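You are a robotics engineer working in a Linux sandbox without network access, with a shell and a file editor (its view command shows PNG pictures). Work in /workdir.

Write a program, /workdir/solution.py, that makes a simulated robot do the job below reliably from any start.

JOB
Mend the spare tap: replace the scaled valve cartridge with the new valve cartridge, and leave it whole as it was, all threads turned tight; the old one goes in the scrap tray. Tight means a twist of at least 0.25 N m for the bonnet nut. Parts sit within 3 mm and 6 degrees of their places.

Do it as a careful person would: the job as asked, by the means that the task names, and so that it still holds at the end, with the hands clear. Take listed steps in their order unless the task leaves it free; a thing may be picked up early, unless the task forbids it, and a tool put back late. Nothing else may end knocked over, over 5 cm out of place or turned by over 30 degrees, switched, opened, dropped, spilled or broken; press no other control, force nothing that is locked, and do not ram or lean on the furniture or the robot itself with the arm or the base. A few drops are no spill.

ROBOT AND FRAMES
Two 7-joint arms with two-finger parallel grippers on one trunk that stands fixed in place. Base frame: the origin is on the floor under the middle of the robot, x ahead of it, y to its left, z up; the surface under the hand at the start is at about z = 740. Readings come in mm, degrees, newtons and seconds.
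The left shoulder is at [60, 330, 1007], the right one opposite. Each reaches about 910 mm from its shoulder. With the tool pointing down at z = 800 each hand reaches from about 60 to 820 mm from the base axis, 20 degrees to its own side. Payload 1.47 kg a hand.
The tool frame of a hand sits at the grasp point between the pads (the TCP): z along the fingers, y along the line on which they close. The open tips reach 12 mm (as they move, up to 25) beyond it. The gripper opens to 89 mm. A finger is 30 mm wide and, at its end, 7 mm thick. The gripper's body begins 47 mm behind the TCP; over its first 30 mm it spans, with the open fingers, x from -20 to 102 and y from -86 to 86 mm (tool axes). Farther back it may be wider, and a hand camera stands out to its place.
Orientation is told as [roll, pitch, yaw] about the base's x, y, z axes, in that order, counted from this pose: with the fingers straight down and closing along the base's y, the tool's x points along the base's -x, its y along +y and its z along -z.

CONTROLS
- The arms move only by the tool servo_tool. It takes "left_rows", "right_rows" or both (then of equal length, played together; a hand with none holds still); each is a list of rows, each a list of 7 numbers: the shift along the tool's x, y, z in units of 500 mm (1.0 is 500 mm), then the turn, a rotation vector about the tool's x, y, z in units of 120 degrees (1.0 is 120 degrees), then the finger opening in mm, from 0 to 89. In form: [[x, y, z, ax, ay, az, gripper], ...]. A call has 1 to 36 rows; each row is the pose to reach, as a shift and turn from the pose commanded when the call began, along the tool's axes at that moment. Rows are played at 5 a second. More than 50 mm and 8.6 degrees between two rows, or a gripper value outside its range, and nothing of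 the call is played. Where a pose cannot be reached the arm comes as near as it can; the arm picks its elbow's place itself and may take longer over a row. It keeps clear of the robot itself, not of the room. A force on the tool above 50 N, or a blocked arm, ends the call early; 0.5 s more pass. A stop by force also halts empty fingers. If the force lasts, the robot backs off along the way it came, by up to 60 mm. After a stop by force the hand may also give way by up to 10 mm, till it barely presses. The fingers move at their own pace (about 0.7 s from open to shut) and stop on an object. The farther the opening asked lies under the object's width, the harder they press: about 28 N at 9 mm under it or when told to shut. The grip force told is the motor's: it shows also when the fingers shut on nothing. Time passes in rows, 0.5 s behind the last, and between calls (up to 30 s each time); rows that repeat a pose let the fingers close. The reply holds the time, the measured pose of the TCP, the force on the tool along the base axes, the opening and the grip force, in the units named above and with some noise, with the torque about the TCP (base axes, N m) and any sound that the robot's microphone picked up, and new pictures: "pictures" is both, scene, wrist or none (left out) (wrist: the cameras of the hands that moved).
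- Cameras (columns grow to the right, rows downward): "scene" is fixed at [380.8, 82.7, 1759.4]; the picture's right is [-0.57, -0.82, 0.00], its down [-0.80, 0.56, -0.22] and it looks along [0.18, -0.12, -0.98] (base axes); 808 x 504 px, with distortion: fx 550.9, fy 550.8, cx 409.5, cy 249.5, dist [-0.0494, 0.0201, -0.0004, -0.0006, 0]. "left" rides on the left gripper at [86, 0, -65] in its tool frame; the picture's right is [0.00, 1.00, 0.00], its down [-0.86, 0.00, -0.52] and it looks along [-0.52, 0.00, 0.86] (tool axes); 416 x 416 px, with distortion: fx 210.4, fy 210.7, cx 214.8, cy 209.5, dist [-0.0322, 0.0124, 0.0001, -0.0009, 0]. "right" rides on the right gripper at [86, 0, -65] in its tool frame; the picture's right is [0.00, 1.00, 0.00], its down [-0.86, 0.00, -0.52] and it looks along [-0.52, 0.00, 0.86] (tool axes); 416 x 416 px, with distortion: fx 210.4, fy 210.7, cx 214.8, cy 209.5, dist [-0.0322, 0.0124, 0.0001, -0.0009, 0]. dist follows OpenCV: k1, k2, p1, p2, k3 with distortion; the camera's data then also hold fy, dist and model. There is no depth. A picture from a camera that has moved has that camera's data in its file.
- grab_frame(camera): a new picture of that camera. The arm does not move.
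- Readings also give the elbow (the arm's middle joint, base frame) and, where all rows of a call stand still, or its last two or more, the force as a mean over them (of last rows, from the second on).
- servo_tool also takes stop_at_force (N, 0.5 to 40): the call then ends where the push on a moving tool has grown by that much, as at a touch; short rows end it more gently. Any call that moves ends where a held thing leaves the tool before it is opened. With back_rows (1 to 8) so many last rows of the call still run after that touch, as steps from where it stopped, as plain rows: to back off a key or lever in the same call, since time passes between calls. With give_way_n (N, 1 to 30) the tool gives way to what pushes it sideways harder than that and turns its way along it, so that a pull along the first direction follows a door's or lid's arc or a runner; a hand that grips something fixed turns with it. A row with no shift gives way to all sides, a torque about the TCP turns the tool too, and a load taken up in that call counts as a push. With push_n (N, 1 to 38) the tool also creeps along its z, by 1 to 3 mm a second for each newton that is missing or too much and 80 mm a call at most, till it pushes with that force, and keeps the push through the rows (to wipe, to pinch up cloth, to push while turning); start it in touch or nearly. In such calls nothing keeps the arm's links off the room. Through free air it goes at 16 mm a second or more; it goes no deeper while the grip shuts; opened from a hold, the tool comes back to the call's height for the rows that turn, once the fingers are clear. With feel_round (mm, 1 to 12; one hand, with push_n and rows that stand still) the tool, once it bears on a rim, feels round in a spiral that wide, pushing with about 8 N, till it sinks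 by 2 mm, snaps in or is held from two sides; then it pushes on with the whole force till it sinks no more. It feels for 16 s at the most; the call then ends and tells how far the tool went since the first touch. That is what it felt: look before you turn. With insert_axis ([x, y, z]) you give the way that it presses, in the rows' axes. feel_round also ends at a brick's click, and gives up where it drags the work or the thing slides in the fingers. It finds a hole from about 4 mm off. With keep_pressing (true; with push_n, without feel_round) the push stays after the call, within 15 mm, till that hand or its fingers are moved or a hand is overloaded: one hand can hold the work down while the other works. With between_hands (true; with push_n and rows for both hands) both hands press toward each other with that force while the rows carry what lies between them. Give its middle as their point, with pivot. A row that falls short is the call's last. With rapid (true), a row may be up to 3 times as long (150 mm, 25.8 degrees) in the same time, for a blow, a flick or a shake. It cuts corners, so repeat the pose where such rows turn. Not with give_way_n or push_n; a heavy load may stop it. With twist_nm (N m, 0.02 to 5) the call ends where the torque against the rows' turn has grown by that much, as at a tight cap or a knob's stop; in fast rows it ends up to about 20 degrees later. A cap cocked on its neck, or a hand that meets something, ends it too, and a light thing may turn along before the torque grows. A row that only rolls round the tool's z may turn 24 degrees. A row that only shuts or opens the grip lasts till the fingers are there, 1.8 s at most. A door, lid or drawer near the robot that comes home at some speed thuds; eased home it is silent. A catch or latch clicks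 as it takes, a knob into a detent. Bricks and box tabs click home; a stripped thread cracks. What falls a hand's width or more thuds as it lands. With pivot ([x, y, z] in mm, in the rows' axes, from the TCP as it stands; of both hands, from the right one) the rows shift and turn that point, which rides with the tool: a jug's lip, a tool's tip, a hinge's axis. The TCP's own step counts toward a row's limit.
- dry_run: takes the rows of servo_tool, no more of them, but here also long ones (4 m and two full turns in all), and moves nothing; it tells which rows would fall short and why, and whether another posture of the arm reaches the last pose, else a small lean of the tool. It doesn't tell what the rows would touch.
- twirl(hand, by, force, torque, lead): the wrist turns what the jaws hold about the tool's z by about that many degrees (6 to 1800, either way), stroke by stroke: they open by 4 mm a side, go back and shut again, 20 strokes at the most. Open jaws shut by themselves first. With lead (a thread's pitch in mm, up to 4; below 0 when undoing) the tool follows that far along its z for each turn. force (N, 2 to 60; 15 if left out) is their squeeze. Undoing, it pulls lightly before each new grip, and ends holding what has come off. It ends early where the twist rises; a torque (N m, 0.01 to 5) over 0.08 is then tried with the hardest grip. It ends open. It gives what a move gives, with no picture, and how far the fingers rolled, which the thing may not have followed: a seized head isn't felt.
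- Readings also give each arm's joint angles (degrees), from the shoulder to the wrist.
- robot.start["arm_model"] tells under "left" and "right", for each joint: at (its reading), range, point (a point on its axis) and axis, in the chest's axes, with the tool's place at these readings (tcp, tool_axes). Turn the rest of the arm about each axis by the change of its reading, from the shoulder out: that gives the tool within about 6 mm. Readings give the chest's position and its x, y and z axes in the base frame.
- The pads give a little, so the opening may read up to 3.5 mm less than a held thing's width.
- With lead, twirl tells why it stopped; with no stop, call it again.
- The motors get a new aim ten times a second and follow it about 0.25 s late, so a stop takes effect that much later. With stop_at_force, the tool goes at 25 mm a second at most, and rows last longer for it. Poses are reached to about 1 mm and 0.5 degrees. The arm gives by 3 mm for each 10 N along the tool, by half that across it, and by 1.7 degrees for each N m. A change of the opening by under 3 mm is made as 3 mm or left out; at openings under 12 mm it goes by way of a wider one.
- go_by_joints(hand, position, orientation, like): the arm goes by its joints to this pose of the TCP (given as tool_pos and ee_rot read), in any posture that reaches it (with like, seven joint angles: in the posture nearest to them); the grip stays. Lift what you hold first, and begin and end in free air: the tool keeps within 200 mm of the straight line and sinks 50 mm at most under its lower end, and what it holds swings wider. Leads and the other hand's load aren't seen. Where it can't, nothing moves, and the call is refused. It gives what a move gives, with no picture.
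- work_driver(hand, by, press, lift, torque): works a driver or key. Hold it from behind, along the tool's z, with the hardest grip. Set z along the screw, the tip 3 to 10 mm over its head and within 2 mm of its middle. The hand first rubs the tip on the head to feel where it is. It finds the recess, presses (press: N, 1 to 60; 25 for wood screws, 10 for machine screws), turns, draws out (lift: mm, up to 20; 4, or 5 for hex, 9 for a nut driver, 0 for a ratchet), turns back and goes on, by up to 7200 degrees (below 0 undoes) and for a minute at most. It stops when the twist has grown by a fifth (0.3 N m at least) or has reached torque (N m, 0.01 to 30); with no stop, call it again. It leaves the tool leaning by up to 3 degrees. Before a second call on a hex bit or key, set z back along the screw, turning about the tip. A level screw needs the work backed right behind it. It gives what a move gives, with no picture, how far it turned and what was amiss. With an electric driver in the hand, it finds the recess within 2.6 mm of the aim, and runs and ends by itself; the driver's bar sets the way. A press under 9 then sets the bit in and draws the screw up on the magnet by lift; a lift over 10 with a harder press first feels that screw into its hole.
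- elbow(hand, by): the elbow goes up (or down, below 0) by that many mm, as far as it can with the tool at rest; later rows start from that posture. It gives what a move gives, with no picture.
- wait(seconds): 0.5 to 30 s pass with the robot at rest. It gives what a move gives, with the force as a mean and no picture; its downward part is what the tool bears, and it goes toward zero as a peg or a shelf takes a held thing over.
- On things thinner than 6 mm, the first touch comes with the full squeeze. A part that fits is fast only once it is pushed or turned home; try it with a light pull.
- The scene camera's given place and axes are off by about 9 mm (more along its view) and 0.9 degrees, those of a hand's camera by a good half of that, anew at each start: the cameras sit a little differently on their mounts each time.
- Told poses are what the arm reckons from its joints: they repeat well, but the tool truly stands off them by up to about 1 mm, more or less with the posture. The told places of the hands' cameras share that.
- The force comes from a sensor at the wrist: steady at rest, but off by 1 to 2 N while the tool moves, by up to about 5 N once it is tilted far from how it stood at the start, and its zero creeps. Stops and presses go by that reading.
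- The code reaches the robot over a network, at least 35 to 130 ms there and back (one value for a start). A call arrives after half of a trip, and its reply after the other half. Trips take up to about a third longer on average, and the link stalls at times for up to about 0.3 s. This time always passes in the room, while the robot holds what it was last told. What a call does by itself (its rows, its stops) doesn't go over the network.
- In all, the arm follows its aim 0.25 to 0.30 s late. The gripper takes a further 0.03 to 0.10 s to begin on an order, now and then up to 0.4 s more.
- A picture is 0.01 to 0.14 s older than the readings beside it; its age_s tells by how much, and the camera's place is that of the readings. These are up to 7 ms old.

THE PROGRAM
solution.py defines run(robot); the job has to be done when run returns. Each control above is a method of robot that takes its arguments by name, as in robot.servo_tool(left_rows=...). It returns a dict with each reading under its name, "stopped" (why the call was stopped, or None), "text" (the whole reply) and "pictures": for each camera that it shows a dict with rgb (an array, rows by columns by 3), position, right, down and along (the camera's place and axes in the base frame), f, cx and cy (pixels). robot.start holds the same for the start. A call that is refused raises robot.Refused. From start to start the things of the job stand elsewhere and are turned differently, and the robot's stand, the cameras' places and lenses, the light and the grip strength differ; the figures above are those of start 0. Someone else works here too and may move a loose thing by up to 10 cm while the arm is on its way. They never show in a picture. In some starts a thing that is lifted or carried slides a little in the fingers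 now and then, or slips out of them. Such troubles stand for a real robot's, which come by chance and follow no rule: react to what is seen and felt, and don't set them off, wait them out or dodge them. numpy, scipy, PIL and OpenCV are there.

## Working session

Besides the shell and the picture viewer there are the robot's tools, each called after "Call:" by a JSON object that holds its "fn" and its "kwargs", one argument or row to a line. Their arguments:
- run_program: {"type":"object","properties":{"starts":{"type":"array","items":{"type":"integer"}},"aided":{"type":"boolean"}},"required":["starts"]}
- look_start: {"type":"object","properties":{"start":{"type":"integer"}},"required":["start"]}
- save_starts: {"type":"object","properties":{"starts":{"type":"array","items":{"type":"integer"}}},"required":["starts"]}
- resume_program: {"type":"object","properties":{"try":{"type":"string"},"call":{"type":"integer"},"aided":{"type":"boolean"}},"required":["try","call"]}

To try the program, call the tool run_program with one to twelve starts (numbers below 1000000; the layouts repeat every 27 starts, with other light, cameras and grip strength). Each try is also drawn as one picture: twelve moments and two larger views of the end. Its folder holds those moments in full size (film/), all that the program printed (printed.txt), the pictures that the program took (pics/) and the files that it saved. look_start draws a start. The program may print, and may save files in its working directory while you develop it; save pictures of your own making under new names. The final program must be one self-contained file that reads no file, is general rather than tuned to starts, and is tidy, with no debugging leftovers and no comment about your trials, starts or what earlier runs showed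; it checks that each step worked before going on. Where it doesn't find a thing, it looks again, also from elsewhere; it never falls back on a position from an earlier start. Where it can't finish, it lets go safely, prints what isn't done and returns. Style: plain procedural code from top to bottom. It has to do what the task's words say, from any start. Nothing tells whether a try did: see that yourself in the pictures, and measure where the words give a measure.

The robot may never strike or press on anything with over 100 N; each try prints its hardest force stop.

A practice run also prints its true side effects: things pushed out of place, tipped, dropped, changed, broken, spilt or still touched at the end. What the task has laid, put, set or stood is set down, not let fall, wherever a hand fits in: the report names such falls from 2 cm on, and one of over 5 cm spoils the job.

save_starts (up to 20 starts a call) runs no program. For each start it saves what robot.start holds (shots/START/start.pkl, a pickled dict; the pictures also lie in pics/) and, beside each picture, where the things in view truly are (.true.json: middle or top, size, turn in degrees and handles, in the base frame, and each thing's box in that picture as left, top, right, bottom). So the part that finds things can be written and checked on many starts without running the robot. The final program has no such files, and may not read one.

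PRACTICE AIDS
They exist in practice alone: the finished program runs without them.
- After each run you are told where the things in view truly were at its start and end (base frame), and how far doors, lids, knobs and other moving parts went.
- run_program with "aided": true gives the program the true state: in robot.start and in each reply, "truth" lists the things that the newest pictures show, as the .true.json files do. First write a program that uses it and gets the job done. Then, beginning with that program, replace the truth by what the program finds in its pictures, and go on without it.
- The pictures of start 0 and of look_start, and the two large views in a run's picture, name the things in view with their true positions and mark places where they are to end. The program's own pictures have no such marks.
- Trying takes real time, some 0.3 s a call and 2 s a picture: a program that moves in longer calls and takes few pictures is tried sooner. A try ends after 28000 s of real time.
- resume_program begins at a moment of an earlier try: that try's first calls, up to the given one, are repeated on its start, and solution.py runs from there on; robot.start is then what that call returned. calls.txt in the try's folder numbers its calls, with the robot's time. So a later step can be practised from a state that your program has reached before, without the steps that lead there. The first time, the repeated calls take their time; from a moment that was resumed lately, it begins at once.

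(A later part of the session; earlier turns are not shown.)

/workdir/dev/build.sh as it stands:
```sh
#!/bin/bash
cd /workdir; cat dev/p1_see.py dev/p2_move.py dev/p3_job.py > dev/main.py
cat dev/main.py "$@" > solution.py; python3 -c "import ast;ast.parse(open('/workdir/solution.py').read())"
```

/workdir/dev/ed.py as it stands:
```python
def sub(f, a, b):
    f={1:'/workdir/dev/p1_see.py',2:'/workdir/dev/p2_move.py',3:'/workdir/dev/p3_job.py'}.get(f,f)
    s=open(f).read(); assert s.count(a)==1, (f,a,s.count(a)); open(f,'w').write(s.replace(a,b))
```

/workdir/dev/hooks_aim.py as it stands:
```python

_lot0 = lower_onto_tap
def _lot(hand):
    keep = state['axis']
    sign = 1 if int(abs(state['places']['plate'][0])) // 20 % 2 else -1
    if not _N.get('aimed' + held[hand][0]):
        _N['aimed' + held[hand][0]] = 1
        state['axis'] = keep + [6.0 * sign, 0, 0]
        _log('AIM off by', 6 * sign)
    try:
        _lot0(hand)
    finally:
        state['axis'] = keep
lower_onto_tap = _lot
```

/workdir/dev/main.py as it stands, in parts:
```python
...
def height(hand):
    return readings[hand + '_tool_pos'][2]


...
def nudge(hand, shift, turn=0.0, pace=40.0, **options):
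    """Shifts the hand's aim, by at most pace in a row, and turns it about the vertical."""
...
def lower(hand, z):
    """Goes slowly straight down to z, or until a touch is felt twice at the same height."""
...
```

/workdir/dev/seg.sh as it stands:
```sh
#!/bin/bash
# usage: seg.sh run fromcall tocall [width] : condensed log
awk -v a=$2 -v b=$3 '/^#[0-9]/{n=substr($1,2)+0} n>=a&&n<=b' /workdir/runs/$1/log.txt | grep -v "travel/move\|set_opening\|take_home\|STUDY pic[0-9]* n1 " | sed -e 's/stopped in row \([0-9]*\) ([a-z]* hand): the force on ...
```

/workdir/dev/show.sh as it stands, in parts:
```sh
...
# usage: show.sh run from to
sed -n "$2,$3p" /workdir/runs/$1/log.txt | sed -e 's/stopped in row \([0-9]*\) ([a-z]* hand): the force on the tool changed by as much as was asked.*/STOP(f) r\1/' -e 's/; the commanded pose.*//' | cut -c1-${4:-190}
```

```bash
cd /workdir; dev/seg.sh 045_start308 212 345 190 | grep -v FIT | cut -c1-190
```

```text
#213 t365 l put_on/visit_tap/move 685.0 61.0 930.6 | 0.2 -0.3 -108.6 |F 0.0 0.3 -1.1 |w 40.1 27.5  
AIM off by -6
#215 t366 l put_on/lower_onto_tap/move 684.2 65.1 900.0 | -0.4 0.1 -109.1 |F 0.0 0.7 -1.4 |w 40.1 28.0  
#216 t368 l put_on/lower_onto_tap/move 684.1 65.0 899.5 | 0.1 0.2 -109.1 |F 0.1 -0.2 -0.7 |w 40.1 26.8  
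#217 t369 l put_on/lower_onto_tap/move 685.2 65.2 900.1 | 0.3 -0.3 -108.6 |F 0.1 -0.1 -0.9 |w 40.1 27.9  
#218 t370 l put_on/lower_onto_tap/move 683.8 64.2 899.4 | 0.1 0.2 -109.1 |F -0.1 -0.2 -0.7 |w 40.1 27.5  
#219 t370 l put_on/lower_onto_tap/move 685.1 65.1 900.0 | -0.4 0.0 -109.1 |F -0.2 0.1 -0.8 |w 40.1 27.6  
#220 t375 l feel_down/lower/nudge 685.3 64.8 858.5 | -0.4 0.1 -109.1 |F 0.3 -0.3 0.7 |w 40.1 27.5  STOP
#221 t376 l feel_down/lower/nudge 685.4 64.5 858.5 | -0.4 0.1 -109.1 |F 0.1 -0.2 0.7 |w 40.1 27.1  STOP
#222 t379 l lower_onto_tap/feel_down/nudge 684.5 64.1 848.1 | -0.2 -0.4 -109.2 |F 0.4 -0.2 0.6 |w 40.1 28.1  the left tool went since the first touch: [-0.5, -0.3, -10.3] | stopped in row 2 
#223 t380 l feel_down/lower/nudge 684.7 63.9 848.1 | -0.2 -0.4 -109.2 |F -0.5 0.1 0.7 |w 40.1 27.3  STOP
#224 t388 l lower_onto_tap/feel_down/nudge 680.6 65.1 848.6 | 1.1 -0.9 -109.5 |F 1.2 -0.8 0.9 |w 40.1 27.4  the left tool went since the first touch: [-4.8, 1.8, 0.1] | stopped in row 2 (lef
#225 t390 l put_on/lower_onto_tap/move 682.8 61.2 899.8 | -0.1 0.0 -109.1 |F 0.6 0.5 -0.8 |w 40.1 27.5  
#226 t390 l put_on/lower_onto_tap/move 683.8 62.3 899.6 | -0.1 0.0 -109.0 |F 0.1 0.4 -0.9 |w 40.1 27.8  
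#227 t396 l feel_down/lower/nudge 684.8 62.7 848.0 | 0.2 0.0 -109.0 |F 0.4 0.2 0.2 |w 40.1 27.7  STOP
#228 t397 l feel_down/lower/nudge 684.8 62.7 847.9 | 0.4 0.0 -109.0 |F -0.1 0.1 0.8 |w 40.1 28.0  STOP
#229 t414 l lower_onto_tap/feel_down/nudge 682.2 64.3 846.0 | 1.0 -0.4 -109.3 |F 0.9 -1.2 6.9 |w 39.5 27.2  the left tool went since the first touch: [-2.3, 1.6, -2.0]
#230 t416 l feel_down/lower/nudge 681.9 64.2 846.1 | 0.7 -0.6 -109.3 |F 0.7 -1.4 1.6 |w 39.5 27.1  STOP
#231 t433 l lower_onto_tap/feel_down/nudge 681.4 64.4 846.0 | 1.0 -0.5 -109.6 |F 1.5 -4.8 6.2 |w 39.5 27.2  the left tool went since the first touch: [-0.2, 0.1, -0.2]
#232 t434 l put_on/lower_onto_tap/move 685.2 71.5 892.8 | -0.9 0.1 -109.1 |F 0.1 0.0 -0.6 |w 39.5 27.8  
#233 t435 l put_on/lower_onto_tap/move 685.8 68.5 899.4 | 0.1 0.3 -108.5 |F 0.1 0.0 -0.8 |w 39.5 27.4  
#234 t435 l put_on/lower_onto_tap/move 685.5 67.1 901.0 | 0.3 -0.2 -109.3 |F 0.4 0.0 -0.8 |w 39.5 26.7  
#235 t436 l put_on/lower_onto_tap/move 685.6 67.4 899.3 | -0.4 0.1 -109.3 |F 0.1 0.3 -1.0 |w 39.5 27.1  
#236 t437 l put_on/lower_onto_tap/move 684.5 67.5 900.1 | 0.1 0.2 -108.8 |F 0.4 -0.2 -1.1 |w 39.5 26.8  
#237 t442 l feel_down/lower/nudge 685.0 67.0 850.3 | 0.1 0.2 -108.8 |F 0.4 -0.1 0.5 |w 39.5 26.9  STOP
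#238 t443 l feel_down/lower/nudge 685.1 66.9 850.2 | 0.1 0.2 -108.8 |F 0.3 0.0 1.0 |w 39.5 27.2  STOP
#239 t452 l lower_onto_tap/feel_down/nudge 680.7 64.6 846.2 | 1.6 -0.7 -108.7 |F 1.4 -0.2 1.0 |w 39.5 27.3  the left tool went since the first touch: [-4.7, -2.0, -3.9] | stopped in row 2 (l
#240 t454 l feel_down/lower/nudge 681.4 64.4 845.6 | 1.8 -0.7 -108.7 |F 1.0 0.3 1.1 |w 39.5 27.4  STOP
#241 t471 l lower_onto_tap/feel_down/nudge 679.7 60.4 846.8 | 2.2 -0.5 -108.7 |F 3.8 2.5 7.8 |w 39.5 27.3  the left tool went since the first touch: [-1.8, -4.2, 1.4]
Setback: the bonnet nut does not go into its place.
#242 t472 l let_go/leave_tap/nudge 676.8 57.9 923.8 | 1.7 -0.7 -109.0 |F 0.1 0.1 -1.1 |w 39.5 26.9  
#243 t474 l let_go/leave_tap/move 588.1 135.4 929.1 | -0.2 -0.1 -109.0 |F 0.5 0.2 -0.8 |w 39.5 27.1  
#245 t483 l set_down/lower/nudge 460.6 38.1 771.3 | 0.1 0.1 -78.8 |F 0.3 0.0 -0.1 |w 39.5 27.2  STOP
#246 t484 l set_down/lower/nudge 460.5 38.2 771.1 | 0.1 0.1 -78.8 |F 0.0 0.5 0.6 |w 39.5 26.9  STOP
#248 t487 l park/set_down/nudge 459.6 39.1 842.3 | 0.1 0.0 -78.8 |F 0.4 0.3 0.2 |w 54.7 0.1  
#252 t489 l fetch/pick/move 459.2 36.5 836.1 | 0.1 0.1 -94.0 |F 0.5 0.1 0.3 |w 54.7 0.1  
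#253 t496 l pick/lower/nudge 458.9 36.9 766.1 | 0.1 0.2 -94.0 |F 0.5 0.2 0.6 |w 54.7 0.0  
#256 t498 l fetch/pick/nudge 459.2 36.1 836.2 | -0.1 0.1 -94.0 |F 0.8 0.5 -0.4 |w 39.1 27.8  
#259 t502 l put_on/visit_tap/move 684.9 60.6 929.8 | 0.0 0.1 -108.6 |F 0.3 -0.2 -1.0 |w 39.1 27.6  
#261 t503 l put_on/lower_onto_tap/move 681.7 60.0 899.8 | 0.0 0.1 -108.5 |F -0.3 0.5 -1.4 |w 39.1 27.6  
#262 t504 l put_on/lower_onto_tap/move 682.7 59.0 899.8 | 0.0 0.0 -109.0 |F 0.4 0.9 -1.4 |w 39.1 28.0  
#263 t505 l put_on/lower_onto_tap/move 682.2 59.6 900.7 | 0.1 0.0 -108.5 |F 0.4 0.4 -0.5 |w 39.1 27.8  
#264 t505 l put_on/lower_onto_tap/move 682.2 59.6 899.3 | 0.0 0.0 -108.5 |F 0.2 0.1 -0.9 |w 39.1 28.3  
#265 t506 l put_on/lower_onto_tap/move 682.0 59.8 900.3 | 0.0 0.0 -109.0 |F 0.2 0.4 -0.8 |w 39.1 27.9  
#266 t512 l feel_down/lower/nudge 682.4 60.0 842.1 | 0.1 0.1 -109.0 |F 0.4 0.4 0.5 |w 39.1 27.4  STOP
#267 t513 l feel_down/lower/nudge 682.0 60.2 842.1 | 0.1 0.1 -109.0 |F 0.5 0.5 0.5 |w 39.1 27.9  STOP
#268 t530 l lower_onto_tap/feel_down/nudge 681.0 58.7 841.8 | 0.4 -0.1 -110.2 |F 0.0 -2.2 6.7 |w 39.1 28.2  the left tool went since the first touch: [-1.3, -1.2, -0.1]
#270 t533 l put_on/screw_tight/nudge 680.8 62.0 830.9 | -0.1 -0.2 -110.2 |F 0.3 0.3 0.2 |w 51.7 0.1  
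#271 t536 l put_on/screw_tight/stroke 683.4 64.0 831.8 | 0.1 -0.2 -56.2 |F 6.0 0.7 0.1 |w 38.8 27.6  
#272 t540 l put_on/screw_tight/stroke 684.9 63.3 831.7 | 0.2 0.5 -160.3 |F 11.6 -1.1 0.2 |w 38.8 27.1  
#273 t541 l screw_tight/yield_sideways/nudge 684.9 63.3 831.7 | 0.2 0.4 -160.4 |F 5.8 0.7 0.2 |w 38.8 27.2  
#274 t545 l put_on/screw_tight/stroke 683.6 63.1 831.6 | 0.1 -0.1 -57.1 |F 4.4 1.3 0.6 |w 39.5 27.7  
#275 t548 l put_on/screw_tight/stroke 684.0 63.1 831.4 | 0.2 0.3 -160.5 |F 2.9 2.4 0.7 |w 39.5 27.0  
#276 t549 l screw_tight/yield_sideways/nudge 684.0 63.1 831.4 | 0.2 0.3 -160.7 |F 3.6 1.1 0.4 |w 39.5 27.4  
#277 t553 l put_on/screw_tight/stroke 683.6 63.0 831.6 | 0.1 0.0 -56.7 |F 2.7 1.5 2.9 |w 39.1 27.9  
#278 t556 l put_on/screw_tight/stroke 684.0 63.1 831.4 | 0.2 0.3 -160.4 |F 0.5 2.9 4.1 |w 39.1 27.8  
#279 t557 l screw_tight/yield_sideways/nudge 684.0 63.1 831.4 | 0.1 0.3 -160.6 |F 0.4 3.0 3.9 |w 39.1 26.9  
#280 t562 l put_on/screw_tight/stroke 683.5 63.2 831.6 | 0.1 -0.1 -56.8 |F 2.1 1.6 3.1 |w 39.5 26.9  
#281 t565 l put_on/screw_tight/stroke 684.3 63.1 831.3 | 0.2 0.2 -160.4 |F 3.5 1.4 3.0 |w 39.5 26.8  
#282 t566 l screw_tight/yield_sideways/nudge 684.3 63.1 831.3 | 0.2 0.2 -160.5 |F 1.0 1.2 3.7 |w 39.5 26.5  
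#283 t570 l put_on/screw_tight/stroke 683.6 63.3 829.0 | -0.1 0.1 -56.9 |F 0.4 0.4 0.8 |w 41.6 27.5  
#284 t571 l put_on/screw_tight/stroke 683.9 62.8 829.2 | -0.1 0.0 -67.1 |F 2.3 -1.0 0.3 |w 41.2 27.9  stopped in row 3 (left hand): the torque grew by the amount asked
#285 t572 l put_on/screw_tight/nudge 683.9 63.0 829.2 | -0.1 -0.2 -67.3 |F 1.6 -2.2 0.5 |w 41.2 27.1  
#286 t573 l put_on/screw_tight/nudge 683.7 63.5 829.2 | -0.1 -0.2 -68.9 |F -0.5 -1.8 1.4 |w 41.2 27.8  
#287 t574 l put_on/screw_tight/nudge 683.6 63.8 829.2 | -0.1 -0.1 -70.4 |F -0.6 -0.9 1.3 |w 41.6 27.8  
#288 t575 l put_on/screw_tight/nudge 683.4 64.1 829.2 | -0.1 -0.1 -71.7 |F 0.1 -0.2 1.0 |w 41.6 28.1  
Setback: the bonnet nut does not run down its thread and get tight.
#290 t577 l let_go/leave_tap/nudge 683.6 63.6 929.8 | -0.2 -0.1 -72.8 |F 0.7 -0.5 0.4 |w 61.6 0.0  
#291 t579 l let_go/leave_tap/move 586.3 135.4 930.6 | -0.1 0.0 -108.5 |F 0.5 0.0 0.5 |w 61.6 0.1  
#294 t582 l extract/visit_tap/move 684.0 60.1 931.0 | 0.2 0.2 -108.0 |F 0.7 -0.1 0.4 |w 61.6 0.0  
#296 t583 l put_on/extract/move 681.9 60.7 899.3 | -0.3 0.1 -109.0 |F 0.8 -0.2 -0.5 |w 61.6 0.0  
#297 t584 l put_on/extract/move 683.4 60.8 899.6 | -0.2 0.1 -109.0 |F 0.6 0.1 0.2 |w 61.6 0.0  
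#298 t586 l put_on/extract/move 683.3 61.0 900.5 | 0.5 -0.3 -109.0 |F 0.8 0.1 0.2 |w 61.6 0.0  
#299 t586 l put_on/extract/move 682.5 60.9 900.0 | -0.1 0.1 -109.0 |F 1.0 0.1 0.6 |w 61.6 0.1  
#300 t592 l extract/lower/nudge 682.3 60.8 831.8 | -0.1 0.1 -109.0 |F 0.5 -0.3 0.6 |w 61.6 0.0  
#302 t597 l extract/unscrew/stroke 681.9 62.4 832.4 | -0.3 -0.1 -161.0 |F -3.1 2.0 1.9 |w 39.5 27.7  
#303 t601 l extract/unscrew/stroke 684.7 60.9 833.1 | 0.0 -0.2 -56.9 |F 7.4 0.1 0.5 |w 39.5 28.1  
#304 t602 l unscrew/yield_sideways/nudge 684.7 60.9 833.1 | 0.0 -0.2 -56.9 |F 3.6 1.1 1.1 |w 39.5 28.5  
#305 t603 l extract/unscrew/nudge 684.7 60.9 833.1 | 0.0 -0.2 -56.9 |F 6.7 -0.1 -4.5 |w 39.5 27.3  
#306 t604 l extract/unscrew/nudge 684.7 60.9 833.1 | 0.0 -0.2 -56.9 |F 4.5 0.7 0.5 |w 39.5 28.0  
#307 t607 l extract/unscrew/stroke 683.4 62.8 832.5 | -0.2 0.1 -160.7 |F -3.3 3.2 2.0 |w 39.1 27.6  
#308 t609 l extract/unscrew/stroke 683.9 62.7 833.4 | -0.2 0.1 -57.2 |F -1.8 3.5 0.7 |w 39.1 27.5  
#309 t610 l unscrew/yield_sideways/nudge 684.0 62.7 833.4 | -0.2 0.1 -57.2 |F -1.5 2.1 0.7 |w 39.1 28.1  
#310 t611 l extract/unscrew/nudge 683.9 62.6 833.4 | -0.2 0.1 -57.2 |F 4.4 0.3 -4.6 |w 39.1 27.1  
#311 t612 l extract/unscrew/nudge 683.9 62.6 833.4 | -0.2 0.1 -57.2 |F 3.0 1.3 0.4 |w 39.1 27.8  
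#312 t615 l extract/unscrew/stroke 683.1 62.8 833.5 | -0.4 -0.1 -160.7 |F -1.6 2.0 2.8 |w 39.5 27.9  
#313 t617 l extract/unscrew/stroke 684.3 62.1 833.9 | 0.0 0.1 -56.9 |F 3.3 0.4 1.7 |w 39.5 28.5  
#314 t618 l unscrew/yield_sideways/nudge 684.3 62.1 833.9 | 0.0 0.1 -57.1 |F 0.3 0.9 2.8 |w 39.5 27.4  
#315 t619 l extract/unscrew/nudge 684.3 62.1 833.9 | 0.0 0.1 -57.2 |F 3.2 -0.4 -3.0 |w 39.5 28.1  
#316 t620 l extract/unscrew/nudge 684.3 62.1 833.9 | 0.0 0.1 -57.2 |F -0.3 0.6 2.3 |w 39.5 27.6  
#317 t624 l extract/unscrew/stroke 683.8 63.1 833.4 | -0.2 0.2 -161.1 |F 0.2 2.3 1.1 |w 38.8 27.8  
#318 t625 l extract/unscrew/stroke 683.7 62.9 834.3 | -0.2 0.1 -56.7 |F -1.3 3.1 1.9 |w 38.8 27.8  
#319 t626 l unscrew/yield_sideways/nudge 683.7 62.9 834.3 | -0.2 0.1 -56.9 |F -0.2 1.2 2.2 |w 38.8 28.1  
#320 t627 l extract/unscrew/nudge 683.7 62.9 834.3 | -0.2 0.1 -57.0 |F 2.8 -0.5 -4.8 |w 38.8 28.2  
#321 t628 l extract/unscrew/nudge 683.7 62.9 834.3 | -0.2 0.1 -57.0 |F -0.3 0.3 0.7 |w 38.8 28.3  
#322 t632 l extract/unscrew/stroke 683.2 62.9 834.0 | -0.3 0.0 -161.0 |F -0.1 1.2 0.8 |w 40.1 27.4  
#323 t633 l extract/unscrew/stroke 683.8 62.8 834.3 | -0.1 0.0 -56.6 |F 0.5 0.4 0.9 |w 40.1 28.1  
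#324 t634 l unscrew/yield_sideways/nudge 683.8 62.8 834.3 | -0.1 -0.1 -56.8 |F 1.0 0.5 0.8 |w 40.1 28.3  
#325 t635 l extract/unscrew/nudge 683.9 62.6 837.9 | -0.1 0.0 -56.8 |F 0.9 0.1 -0.6 |w 40.1 28.0  
#326 t636 l pull/yield_sideways/nudge 683.8 62.7 839.7 | -0.1 0.0 -56.8 |F 0.9 0.1 -0.8 |w 40.1 28.0  
#327 t637 l pull/yield_sideways/nudge 684.1 63.3 842.0 | -0.1 0.0 -56.8 |F 0.8 0.4 -0.3 |w 40.1 27.5  
#328 t638 l pull/yield_sideways/nudge 683.9 62.7 844.0 | -0.1 0.0 -56.8 |F 0.7 0.0 -0.8 |w 40.1 28.4  
#329 t640 l extract/leave_tap/nudge 683.4 63.1 930.7 | -0.1 -0.1 -56.8 |F 0.6 0.2 -0.5 |w 40.1 27.8  
#330 t642 l extract/leave_tap/move 586.7 135.9 930.1 | 0.0 0.2 -109.0 |F 0.6 0.1 -0.5 |w 40.1 27.6  
#332 t643 l put_on/visit_tap/move 684.6 60.9 930.1 | -0.1 0.0 -108.3 |F 0.8 -0.2 0.4 |w 40.1 27.9  
#334 t644 l put_on/lower_onto_tap/move 682.6 59.2 902.6 | 0.3 -0.2 -108.6 |F 0.8 -0.1 0.4 |w 40.1 27.5  
#335 t645 l put_on/lower_onto_tap/move 682.0 61.5 896.8 | -0.2 0.4 -109.1 |F 0.8 -0.2 -0.1 |w 40.1 28.0  
#336 t646 l put_on/lower_onto_tap/move 681.6 60.9 900.2 | -0.1 -0.1 -108.6 |F 1.2 0.0 -0.5 |w 40.1 28.0  
#337 t647 l put_on/lower_onto_tap/move 681.9 59.7 899.8 | -0.1 -0.1 -108.6 |F 0.7 -0.1 -0.5 |w 40.1 28.2  
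#338 t647 l put_on/lower_onto_tap/move 681.8 59.8 899.8 | -0.1 -0.1 -108.6 |F 0.7 0.0 -0.4 |w 40.1 27.6  
#339 t653 l feel_down/lower/nudge 682.3 60.3 845.7 | -0.1 -0.1 -108.6 |F 1.2 0.1 0.9 |w 40.1 27.7  STOP
#340 t654 l feel_down/lower/nudge 682.6 60.4 845.7 | -0.1 -0.1 -108.6 |F 0.5 0.0 1.0 |w 40.1 27.8  STOP
#341 t660 l lower_onto_tap/feel_down/nudge 683.7 63.1 833.7 | 0.1 0.1 -109.0 |F 1.6 -0.2 1.0 |w 40.1 28.0  the left tool went since the first touch: [1.1, 3.0, -11.9] | stopped in row 2 (lef
#342 t661 l feel_down/lower/nudge 683.7 63.1 833.7 | 0.1 0.1 -109.0 |F 1.5 0.0 1.1 |w 40.1 28.1  STOP
#344 t663 l put_on/screw_tight/nudge 684.0 62.9 836.8 | 0.1 0.1 -109.0 |F 0.8 0.1 0.6 |w 52.1 0.2  
#345 t666 l put_on/screw_tight/stroke 684.1 62.4 837.2 | 0.0 0.0 -56.9 |F 0.0 -0.1 0.6 |w 39.5 27.4  
```

```bash
cd /workdir; for s in 304 301 302 307 311; do echo == $s; grep "AIM\|feel_down/nudge\|lower_onto_tap/move" runs/045_start$s/log.txt | sed -e 's/|F.*|w/|w/' -e 's/the \(right\|left\) tool went since the first touch//; s/stopped in row [0-9]* ([a-z]* hand).*/OK/' | cut -c1-150; done
```

```text
== 304
AIM off by 6
#169 t293 r put_on/lower_onto_tap/move 554.2 -137.7 901.0 | -0.2 0.3 -90.7 |w 24.8 28.3  
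#170 t294 r put_on/lower_onto_tap/move 555.0 -139.6 899.5 | 0.0 -0.2 -90.8 |w 24.8 27.9  
#171 t294 r put_on/lower_onto_tap/move 554.3 -138.7 900.5 | 0.0 -0.2 -90.2 |w 24.8 27.9  
#172 t295 r put_on/lower_onto_tap/move 554.3 -139.1 900.4 | 0.2 0.5 -90.7 |w 24.8 28.0  
#173 t296 r put_on/lower_onto_tap/move 554.5 -138.8 899.1 | 0.0 -0.2 -90.8 |w 24.8 28.2  
#176 t307 r lower_onto_tap/feel_down/nudge 553.3 -134.9 841.5 | 0.5 0.2 -90.5 |w 24.8 27.8  : [-1.7, 3.1, -22.8] | OK
AIM off by 6
#201 t339 r put_on/lower_onto_tap/move 553.4 -139.5 899.4 | -0.1 0.0 -90.9 |w 38.9 27.4  
#202 t340 r put_on/lower_onto_tap/move 555.0 -140.7 900.1 | -0.2 0.0 -90.9 |w 38.9 27.7  
#203 t340 r put_on/lower_onto_tap/move 553.9 -139.8 899.7 | 0.2 0.2 -90.4 |w 38.9 28.2  
#204 t341 r put_on/lower_onto_tap/move 555.4 -139.6 900.4 | -0.2 0.0 -90.5 |w 38.9 27.8  
#205 t342 r put_on/lower_onto_tap/move 553.9 -140.4 900.2 | 0.5 -0.2 -90.9 |w 38.9 27.9  
#208 t356 r lower_onto_tap/feel_down/nudge 552.1 -135.7 840.4 | 1.0 -0.3 -90.7 |w 38.9 28.5  : [-2.4, 3.8, -8.6] | OK
#210 t364 r lower_onto_tap/feel_down/nudge 553.9 -135.7 836.4 | -0.2 -0.6 -90.9 |w 38.5 28.0  : [1.2, -0.2, -3.8] | OK
AIM off by 6
#278 t486 r put_on/lower_onto_tap/move 554.8 -140.2 901.2 | 0.1 0.1 -90.6 |w 50.8 27.9  
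#279 t487 r put_on/lower_onto_tap/move 554.9 -140.3 898.8 | 0.3 -0.4 -91.1 |w 50.8 28.0  
#280 t488 r put_on/lower_onto_tap/move 554.1 -139.2 900.1 | 0.0 0.1 -90.6 |w 50.8 27.6  
#281 t489 r put_on/lower_onto_tap/move 555.7 -139.5 900.4 | 0.0 0.1 -90.6 |w 50.8 28.0  
#282 t490 r put_on/lower_onto_tap/move 553.7 -139.4 899.6 | -0.4 -0.2 -91.1 |w 50.8 27.5  
#285 t500 r lower_onto_tap/feel_down/nudge 553.9 -136.3 837.5 | -0.3 -0.4 -91.0 |w 50.8 27.7  : [-1.0, 3.5, -38.2] | heard: snap | OK
== 301
AIM off by -6
#172 t297 r put_on/lower_onto_tap/move 598.3 3.8 899.7 | -0.2 0.1 -73.7 |w 24.8 27.9  
#173 t298 r put_on/lower_onto_tap/move 598.1 5.4 900.9 | 0.3 -0.3 -74.7 |w 24.8 28.3  
#174 t298 r put_on/lower_onto_tap/move 598.6 4.2 900.1 | -0.2 0.1 -74.2 |w 24.8 27.8  
#175 t299 r put_on/lower_onto_tap/move 598.3 5.4 899.9 | -0.2 0.1 -74.2 |w 24.8 28.1  
#176 t300 r put_on/lower_onto_tap/move 598.6 4.1 899.5 | 0.2 0.2 -74.2 |w 24.8 28.0  
#179 t312 r lower_onto_tap/feel_down/nudge 591.6 13.4 863.3 | 0.5 -0.1 -74.2 |w 24.8 27.8  : [-8.0, 9.0, -0.1]
#180 t313 r put_on/lower_onto_tap/move 598.1 0.8 893.3 | -0.2 -0.1 -74.2 |w 24.8 27.9  
#181 t314 r put_on/lower_onto_tap/move 599.9 2.9 900.0 | -0.2 -0.1 -74.1 |w 24.8 27.5  
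#182 t315 r put_on/lower_onto_tap/move 598.8 1.0 899.3 | 0.3 0.0 -74.7 |w 24.8 27.7  
#183 t315 r put_on/lower_onto_tap/move 599.0 2.0 900.7 | -0.2 -0.1 -74.1 |w 24.8 28.0  
#184 t316 r put_on/lower_onto_tap/move 599.3 1.7 899.6 | 0.2 0.4 -74.1 |w 24.8 28.3  
#187 t329 r lower_onto_tap/feel_down/nudge 600.8 -3.0 840.4 | 0.6 0.6 -74.1 |w 24.8 28.5  : [1.2, -5.2, -22.9] | OK
AIM off by -6
#213 t365 r put_on/lower_onto_tap/move 598.8 5.4 901.4 | 0.1 0.2 -74.5 |w 38.9 27.6  
#214 t367 r put_on/lower_onto_tap/move 598.6 6.2 899.4 | -0.4 -0.4 -75.0 |w 38.9 27.7  
#215 t368 r put_on/lower_onto_tap/move 598.6 6.5 899.5 | 0.1 0.2 -74.5 |w 38.9 27.9  
#218 t383 r lower_onto_tap/feel_down/nudge 599.8 3.5 846.9 | 0.4 0.0 -75.4 |w 38.3 26.8  : [0.6, -2.9, -10.2] | OK
#220 t395 r lower_onto_tap/feel_down/nudge 600.3 -4.1 839.1 | 0.5 1.0 -76.0 |w 38.3 27.0  : [0.1, -7.9, -8.1] | OK
#222 t406 r lower_onto_tap/feel_down/nudge 600.8 -0.7 835.0 | -0.2 0.8 -76.2 |w 38.3 27.3  : [0.2, 3.5, -3.9] | OK
AIM off by -6
#290 t529 r put_on/lower_onto_tap/move 599.7 5.0 901.6 | 0.2 0.0 -74.0 |w 50.8 27.5  
#291 t530 r put_on/lower_onto_tap/move 598.5 4.5 899.1 | -0.3 0.0 -74.5 |w 50.8 27.4  
#292 t530 r put_on/lower_onto_tap/move 598.8 5.6 899.9 | 0.2 0.0 -75.0 |w 50.8 27.6  
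#293 t532 r put_on/lower_onto_tap/move 598.6 4.4 899.5 | -0.3 0.0 -74.3 |w 50.8 27.6  
#294 t533 r put_on/lower_onto_tap/move 598.3 4.2 900.1 | 0.1 0.0 -74.3 |w 50.8 27.7  
#297 t550 r lower_onto_tap/feel_down/nudge 599.9 1.4 854.3 | 0.4 -1.6 -75.0 |w 50.8 27.5  : [0.2, -4.1, -20.7] | OK
#299 t561 r lower_onto_tap/feel_down/nudge 600.5 -0.4 847.5 | 0.3 0.0 -74.1 |w 50.8 27.0  : [0.4, -1.6, -6.5] | OK
== 302
AIM off by -6
#172 t299 r put_on/lower_onto_tap/move 546.8 -74.8 900.6 | 0.0 -0.2 -49.2 |w 24.8 28.0  
#173 t300 r put_on/lower_onto_tap/move 548.0 -75.5 899.6 | -0.3 0.2 -49.2 |w 24.8 28.0  
#174 t301 r put_on/lower_onto_tap/move 546.2 -75.3 900.6 | -0.1 -0.2 -49.2 |w 24.8 27.7  
#175 t302 r put_on/lower_onto_tap/move 548.2 -74.2 899.3 | 0.3 0.2 -49.2 |w 24.8 27.9  
#176 t302 r put_on/lower_onto_tap/move 547.3 -75.2 900.5 | 0.0 -0.2 -49.2 |w 24.8 28.4  
#179 t325 r lower_onto_tap/feel_down/nudge 548.0 -73.7 864.1 | 0.1 -0.2 -49.8 |w 24.8 28.3  : [0.1, 0.5, 0.0]
#180 t326 r put_on/lower_onto_tap/move 546.8 -77.0 894.8 | -0.1 0.4 -48.7 |w 24.8 27.7  
#181 t327 r put_on/lower_onto_tap/move 550.4 -77.3 900.5 | -0.1 -0.3 -49.2 |w 24.8 28.2  
#182 t328 r put_on/lower_onto_tap/move 548.9 -77.6 899.1 | 0.2 0.0 -49.8 |w 24.8 27.8  
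#183 t328 r put_on/lower_onto_tap/move 549.4 -76.1 900.1 | -0.1 0.4 -49.2 |w 24.8 28.0  
#184 t329 r put_on/lower_onto_tap/move 549.0 -77.2 900.0 | -0.2 -0.3 -49.2 |w 24.8 27.7  
#187 t342 r lower_onto_tap/feel_down/nudge 551.7 -80.5 841.2 | 0.3 -0.7 -49.2 |w 24.8 27.7  : [1.8, -3.6, -22.9] | OK
AIM off by -6
#213 t376 r put_on/lower_onto_tap/move 546.1 -75.5 899.4 | -0.2 0.1 -49.1 |w 39.6 27.7  
#214 t377 r put_on/lower_onto_tap/move 546.3 -74.5 900.3 | 0.1 -0.2 -49.1 |w 39.6 27.9  
#217 t392 r lower_onto_tap/feel_down/nudge 547.1 -77.6 848.3 | 0.6 -0.4 -49.2 |w 39.3 27.4  : [0.0, -3.6, -9.1] | OK
#219 t403 r lower_onto_tap/feel_down/nudge 551.2 -81.8 839.7 | 0.5 0.0 -49.2 |w 38.7 27.8  : [2.9, -4.6, -8.2] | OK
#221 t414 r lower_onto_tap/feel_down/nudge 550.7 -79.3 835.4 | -0.3 0.1 -49.2 |w 38.7 27.8  : [-0.7, 2.2, -4.5] | OK
AIM off by -6
#282 t528 r put_on/lower_onto_tap/move 546.6 -74.3 899.6 | -0.1 0.1 -49.6 |w 51.2 27.5  
#285 t550 r lower_onto_tap/feel_down/nudge 550.4 -79.2 839.0 | 0.1 0.3 -51.5 |w 50.8 26.8  : [3.2, -5.1, -36.6] | OK
== 307
AIM off by -6
#174 t282 r put_on/lower_onto_tap/move 687.3 -141.4 899.9 | 0.0 -0.3 -111.8 |w 24.8 28.0  
#175 t282 r put_on/lower_onto_tap/move 688.0 -141.8 900.0 | 0.1 0.5 -112.5 |w 24.8 27.8  
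#176 t283 r put_on/lower_onto_tap/move 687.9 -141.3 900.1 | 0.1 -0.2 -112.6 |w 24.8 28.1  
#177 t284 r put_on/lower_onto_tap/move 686.7 -141.5 900.3 | 0.1 -0.2 -112.0 |w 24.8 27.8  
#178 t285 r put_on/lower_onto_tap/move 687.9 -141.4 900.0 | -0.3 0.2 -112.0 |w 24.8 28.2  
#181 t307 r lower_onto_tap/feel_down/nudge 688.3 -140.3 865.0 | 0.2 0.1 -113.3 |w 24.8 28.3  : [-0.4, 1.0, 0.0]
#182 t309 r put_on/lower_onto_tap/move 684.8 -144.3 891.7 | -0.6 0.2 -111.3 |w 24.8 27.7  
#183 t310 r put_on/lower_onto_tap/move 686.4 -145.2 900.7 | 0.0 -0.2 -112.1 |w 24.8 28.5  
#184 t311 r put_on/lower_onto_tap/move 686.0 -144.5 900.0 | 0.4 0.1 -112.1 |w 24.8 27.5  
#185 t312 r put_on/lower_onto_tap/move 687.2 -143.6 899.9 | 0.0 -0.2 -112.1 |w 24.8 28.1  
#186 t313 r put_on/lower_onto_tap/move 686.0 -144.6 900.3 | -0.3 0.1 -112.6 |w 24.8 27.8  
#189 t326 r lower_onto_tap/feel_down/nudge 685.0 -147.5 841.7 | 0.5 -0.1 -112.7 |w 24.8 27.8  : [-2.3, -3.7, -22.9] | OK
AIM off by -6
#215 t361 r put_on/lower_onto_tap/move 687.9 -142.3 900.3 | -0.3 0.0 -112.3 |w 38.8 27.8  
#216 t362 r put_on/lower_onto_tap/move 686.6 -141.3 900.0 | -0.3 0.0 -112.8 |w 38.8 28.2  
#217 t363 r put_on/lower_onto_tap/move 687.4 -142.9 899.6 | 0.4 -0.1 -112.8 |w 38.8 28.4  
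#218 t364 r put_on/lower_onto_tap/move 687.0 -141.6 899.9 | 0.1 0.3 -112.3 |w 38.8 28.4  
#219 t365 r put_on/lower_onto_tap/move 687.7 -142.6 899.9 | -0.3 0.0 -112.3 |w 38.8 28.5  
#222 t377 r lower_onto_tap/feel_down/nudge 688.9 -147.2 849.1 | 0.2 0.3 -112.8 |w 38.8 28.2  : [1.0, -4.3, -8.7] | OK
#224 t386 r lower_onto_tap/feel_down/nudge 684.6 -145.2 840.8 | 0.5 0.4 -112.9 |w 38.8 28.1  : [-4.8, 1.6, -8.4] | OK
#226 t396 r lower_onto_tap/feel_down/nudge 682.0 -146.1 840.5 | 1.1 0.3 -113.2 |w 38.4 27.9  : [-2.8, -1.1, -0.3] | OK
AIM off by -6
#289 t522 r put_on/lower_onto_tap/move 687.2 -140.9 900.6 | -0.2 -0.3 -112.1 |w 50.8 27.8  
#290 t524 r put_on/lower_onto_tap/move 688.0 -141.8 899.9 | 0.2 0.0 -111.6 |w 50.8 28.0  
#291 t525 r put_on/lower_onto_tap/move 687.4 -140.5 899.8 | 0.2 0.0 -111.6 |w 50.8 27.8  
#294 t539 r lower_onto_tap/feel_down/nudge 689.5 -132.6 875.0 | 0.0 0.6 -110.5 |w 50.8 27.7  : [1.8, 7.8, -0.3]
#295 t540 r put_on/lower_onto_tap/move 686.1 -146.8 894.4 | 0.1 -0.5 -111.8 |w 50.8 28.0  
#296 t541 r put_on/lower_onto_tap/move 687.0 -143.7 899.0 | -0.3 -0.1 -111.8 |w 50.8 28.1  
#297 t542 r put_on/lower_onto_tap/move 686.8 -143.5 901.0 | 0.1 0.2 -111.7 |w 50.8 28.0  
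#298 t542 r put_on/lower_onto_tap/move 686.3 -143.7 900.0 | 0.1 0.2 -111.8 |w 50.8 27.6  
#301 t553 r lower_onto_tap/feel_down/nudge 685.8 -146.2 838.5 | 0.0 1.1 -111.9 |w 50.8 28.7  : [-1.0, -2.7, -36.2] | OK
== 311
AIM off by 6
#176 t311 r put_on/lower_onto_tap/move 658.0 -52.3 899.7 | -0.1 0.0 -62.9 |w 24.4 28.2  
#179 t330 r lower_onto_tap/feel_down/nudge 654.1 -47.2 841.5 | 0.0 0.2 -62.6 |w 24.4 27.8  : [-4.1, 4.9, -23.0] | OK
AIM off by 6
#205 t364 r put_on/lower_onto_tap/move 657.7 -53.2 900.5 | 0.0 -0.1 -62.6 |w 38.5 28.0  
#208 t378 r lower_onto_tap/feel_down/nudge 655.7 -49.8 852.0 | 0.5 0.1 -62.1 |w 38.5 27.7  : [-2.2, 3.1, -9.2] | OK
#210 t387 r lower_onto_tap/feel_down/nudge 652.5 -45.0 843.6 | 0.1 -0.3 -62.1 |w 38.5 27.9  : [-3.7, 4.2, -8.6] | OK
#212 t394 r lower_onto_tap/feel_down/nudge 650.1 -47.7 843.3 | 1.3 0.1 -62.2 |w 38.5 27.5  : [-2.8, -3.0, -0.3] | OK
AIM off by 6
#288 t542 r put_on/lower_onto_tap/move 656.5 -51.6 899.7 | 0.3 0.0 -62.5 |w 50.7 27.6  
#289 t543 r put_on/lower_onto_tap/move 658.1 -51.7 900.4 | -0.3 0.0 -62.5 |w 50.7 27.7  
#290 t544 r put_on/lower_onto_tap/move 657.4 -52.0 900.6 | -0.2 0.0 -62.5 |w 50.7 28.0  
#291 t545 r put_on/lower_onto_tap/move 656.9 -51.7 899.3 | 0.2 0.0 -63.0 |w 50.7 27.9  
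#292 t546 r put_on/lower_onto_tap/move 657.9 -51.1 901.2 | 0.3 0.1 -62.5 |w 50.7 28.0  
#295 t560 r lower_onto_tap/feel_down/nudge 653.6 -46.3 838.2 | 0.2 -0.1 -62.6 |w 50.7 27.3  : [-3.8, 4.8, -37.0] | OK
```

```bash
cd /workdir/dev; python3 - <<'EOF'
from ed import sub
sub(3, '''    for _ in range(3):
        lower(hand, z - 3)
        before = height(hand)
        if before < z + near:
            break
        nudge(hand, np.zeros(3), push_n=9, feel_round=4)
        if height(hand) > before - 1:
''', '''    lower(hand, z - 3)
    for _ in range(3):
        before = height(hand)
        if before < z + near:
            break
        nudge(hand, np.zeros(3), push_n=9, feel_round=4)
        lower(hand, z - 3)
        if height(hand) > before - 1:
''')
EOF
cd ..; dev/build.sh dev/hooks.py dev/hooks_aim.py; awk 'length>120' dev/main.py
```

```text
(no output)
```

Call:
{"fn": "run_program", "kwargs": {
  "starts": [308,311,307,309],
  "aided": true
}}

```text
start 308: the program ran to its end; ended at 621 s after 322 calls; force stops 0; side effects: none; picture: runs/046_start308/film.png
truly, at the start (base frame, mm): spare tap middle [679.0, 31.0, 845.0], turned -109.0 degrees; new valve cartridge middle [727.0, -220.0, 772.0], turned 105.0 degrees; tap head middle [683.0, 61.0, 827.0], turned -109.0 degrees; scrap top [819.0, 284.0, 744.0], turned -88.0 degrees
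truly, at the end (base frame, mm): spare tap middle [679.0, 31.0, 845.0], turned -109.0 degrees; new valve cartridge middle [682.0, 62.0, 820.0], turned 110.0 degrees; bonnet nut middle [682.0, 62.0, 822.0], turned -98.0 degrees; tap head middle [682.0, 62.0, 827.0], turned -104.0 degrees; scaled valve cartridge middle [812.0, 279.0, 772.0], turned -54.0 degrees; scrap top [819.0, 284.0, 744.0], turned -88.0 degrees; red tea towel middle [786.0, 476.0, 762.0], its own corners [[826.0, 458.0, 741.0], [881.0, 389.0, 784.0], [726.0, 451.0, 741.0], [786.0, 593.0, 741.0]], 21% lying open

start 311: the program ran to its end; ended at 698 s after 359 calls; force stops 0; side effects: none; picture: runs/046_start311/film.png
truly, at the start (base frame, mm): spare tap middle [672.0, -69.0, 845.0], turned -62.0 degrees; new valve cartridge middle [748.0, -316.0, 772.0], turned 83.0 degrees; tap head middle [653.0, -45.0, 827.0], turned -62.0 degrees; scrap top [773.0, 142.0, 744.0], turned -67.0 degrees; scrap tray middle [773.0, 142.0, 755.0], turned -67.0 degrees
truly, at the end (base frame, mm): spare tap middle [672.0, -69.0, 845.0], turned -62.0 degrees; tap head middle [653.0, -45.0, 827.0], turned -63.0 degrees; scaled valve cartridge middle [770.0, 141.0, 772.0], turned -25.0 degrees; scrap top [773.0, 142.0, 744.0], turned -67.0 degrees; red tea towel middle [786.0, 376.0, 762.0], its own corners [[826.0, 358.0, 741.0], [881.0, 289.0, 784.0], [726.0, 351.0, 741.0], [786.0, 493.0, 741.0]], 21% lying open; spares tray middle [775.0, -349.0, 746.0], turned -97.0 degrees
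[#25] Setback: the tap head slipped out of the fingers.

start 307: the program ran to its end; ended at 586 s after 330 calls; force stops 0; side effects: none; picture: runs/046_start307/film.png
truly, at the start (base frame, mm): spare tap middle [685.0, -178.0, 845.0], turned -114.0 degrees; new valve cartridge middle [643.0, -401.0, 772.0], turned 84.0 degrees; tap head middle [691.0, -148.0, 827.0], turned -114.0 degrees; scrap top [614.0, 85.0, 744.0], turned -111.0 degrees; spares tray middle [669.0, -434.0, 746.0], turned -96.0 degrees; scrap tray middle [614.0, 85.0, 755.0], turned -111.0 degrees
truly, at the end (base frame, mm): spare tap middle [684.0, -177.0, 845.0], turned -114.0 degrees; new valve cartridge middle [691.0, -147.0, 820.0], turned 43.0 degrees; tap head middle [691.0, -147.0, 827.0], turned -126.0 degrees; scaled valve cartridge middle [607.0, 84.0, 772.0], turned -143.0 degrees; scrap top [614.0, 85.0, 744.0], turned -111.0 degrees; spares tray middle [669.0, -434.0, 746.0], turned -96.0 degrees; red tea towel middle [686.0, 276.0, 762.0], its own corners [[726.0, 258.0, 741.0], [781.0, 189.0, 784.0], [626.0, 251.0, 741.0], [687.0, 393.0, 741.0]], 21% lying open
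[#149] Setback: the new cartridge slipped out of the fingers.

start 309: the program ran to its end; ended at 555 s after 298 calls; force stops 0; side effects: none; picture: runs/046_start309/film.png
truly, at the start (base frame, mm): spare tap middle [647.0, -99.0, 845.0], turned -78.0 degrees; new valve cartridge middle [642.0, -350.0, 772.0], turned 87.0 degrees; tap head middle [635.0, -71.0, 827.0], turned -78.0 degrees; scrap top [694.0, 136.0, 744.0], turned -106.0 degrees; spares tray middle [671.0, -381.0, 746.0], turned -93.0 degrees
truly, at the end (base frame, mm): spare tap middle [647.0, -99.0, 845.0], turned -78.0 degrees; bonnet nut middle [634.0, -71.0, 822.0], turned 176.0 degrees; tap head middle [634.0, -71.0, 827.0], turned -78.0 degrees; scaled valve cartridge middle [697.0, 135.0, 772.0], turned 163.0 degrees; scrap top [694.0, 136.0, 744.0], turned -106.0 degrees; spares tray middle [670.0, -381.0, 746.0], turned -93.0 degrees; red tea towel middle [686.0, 326.0, 762.0], its own corners [[726.0, 308.0, 741.0], [781.0, 239.0, 784.0], [626.0, 301.0, 741.0], [687.0, 443.0, 741.0]], 21% lying open
```

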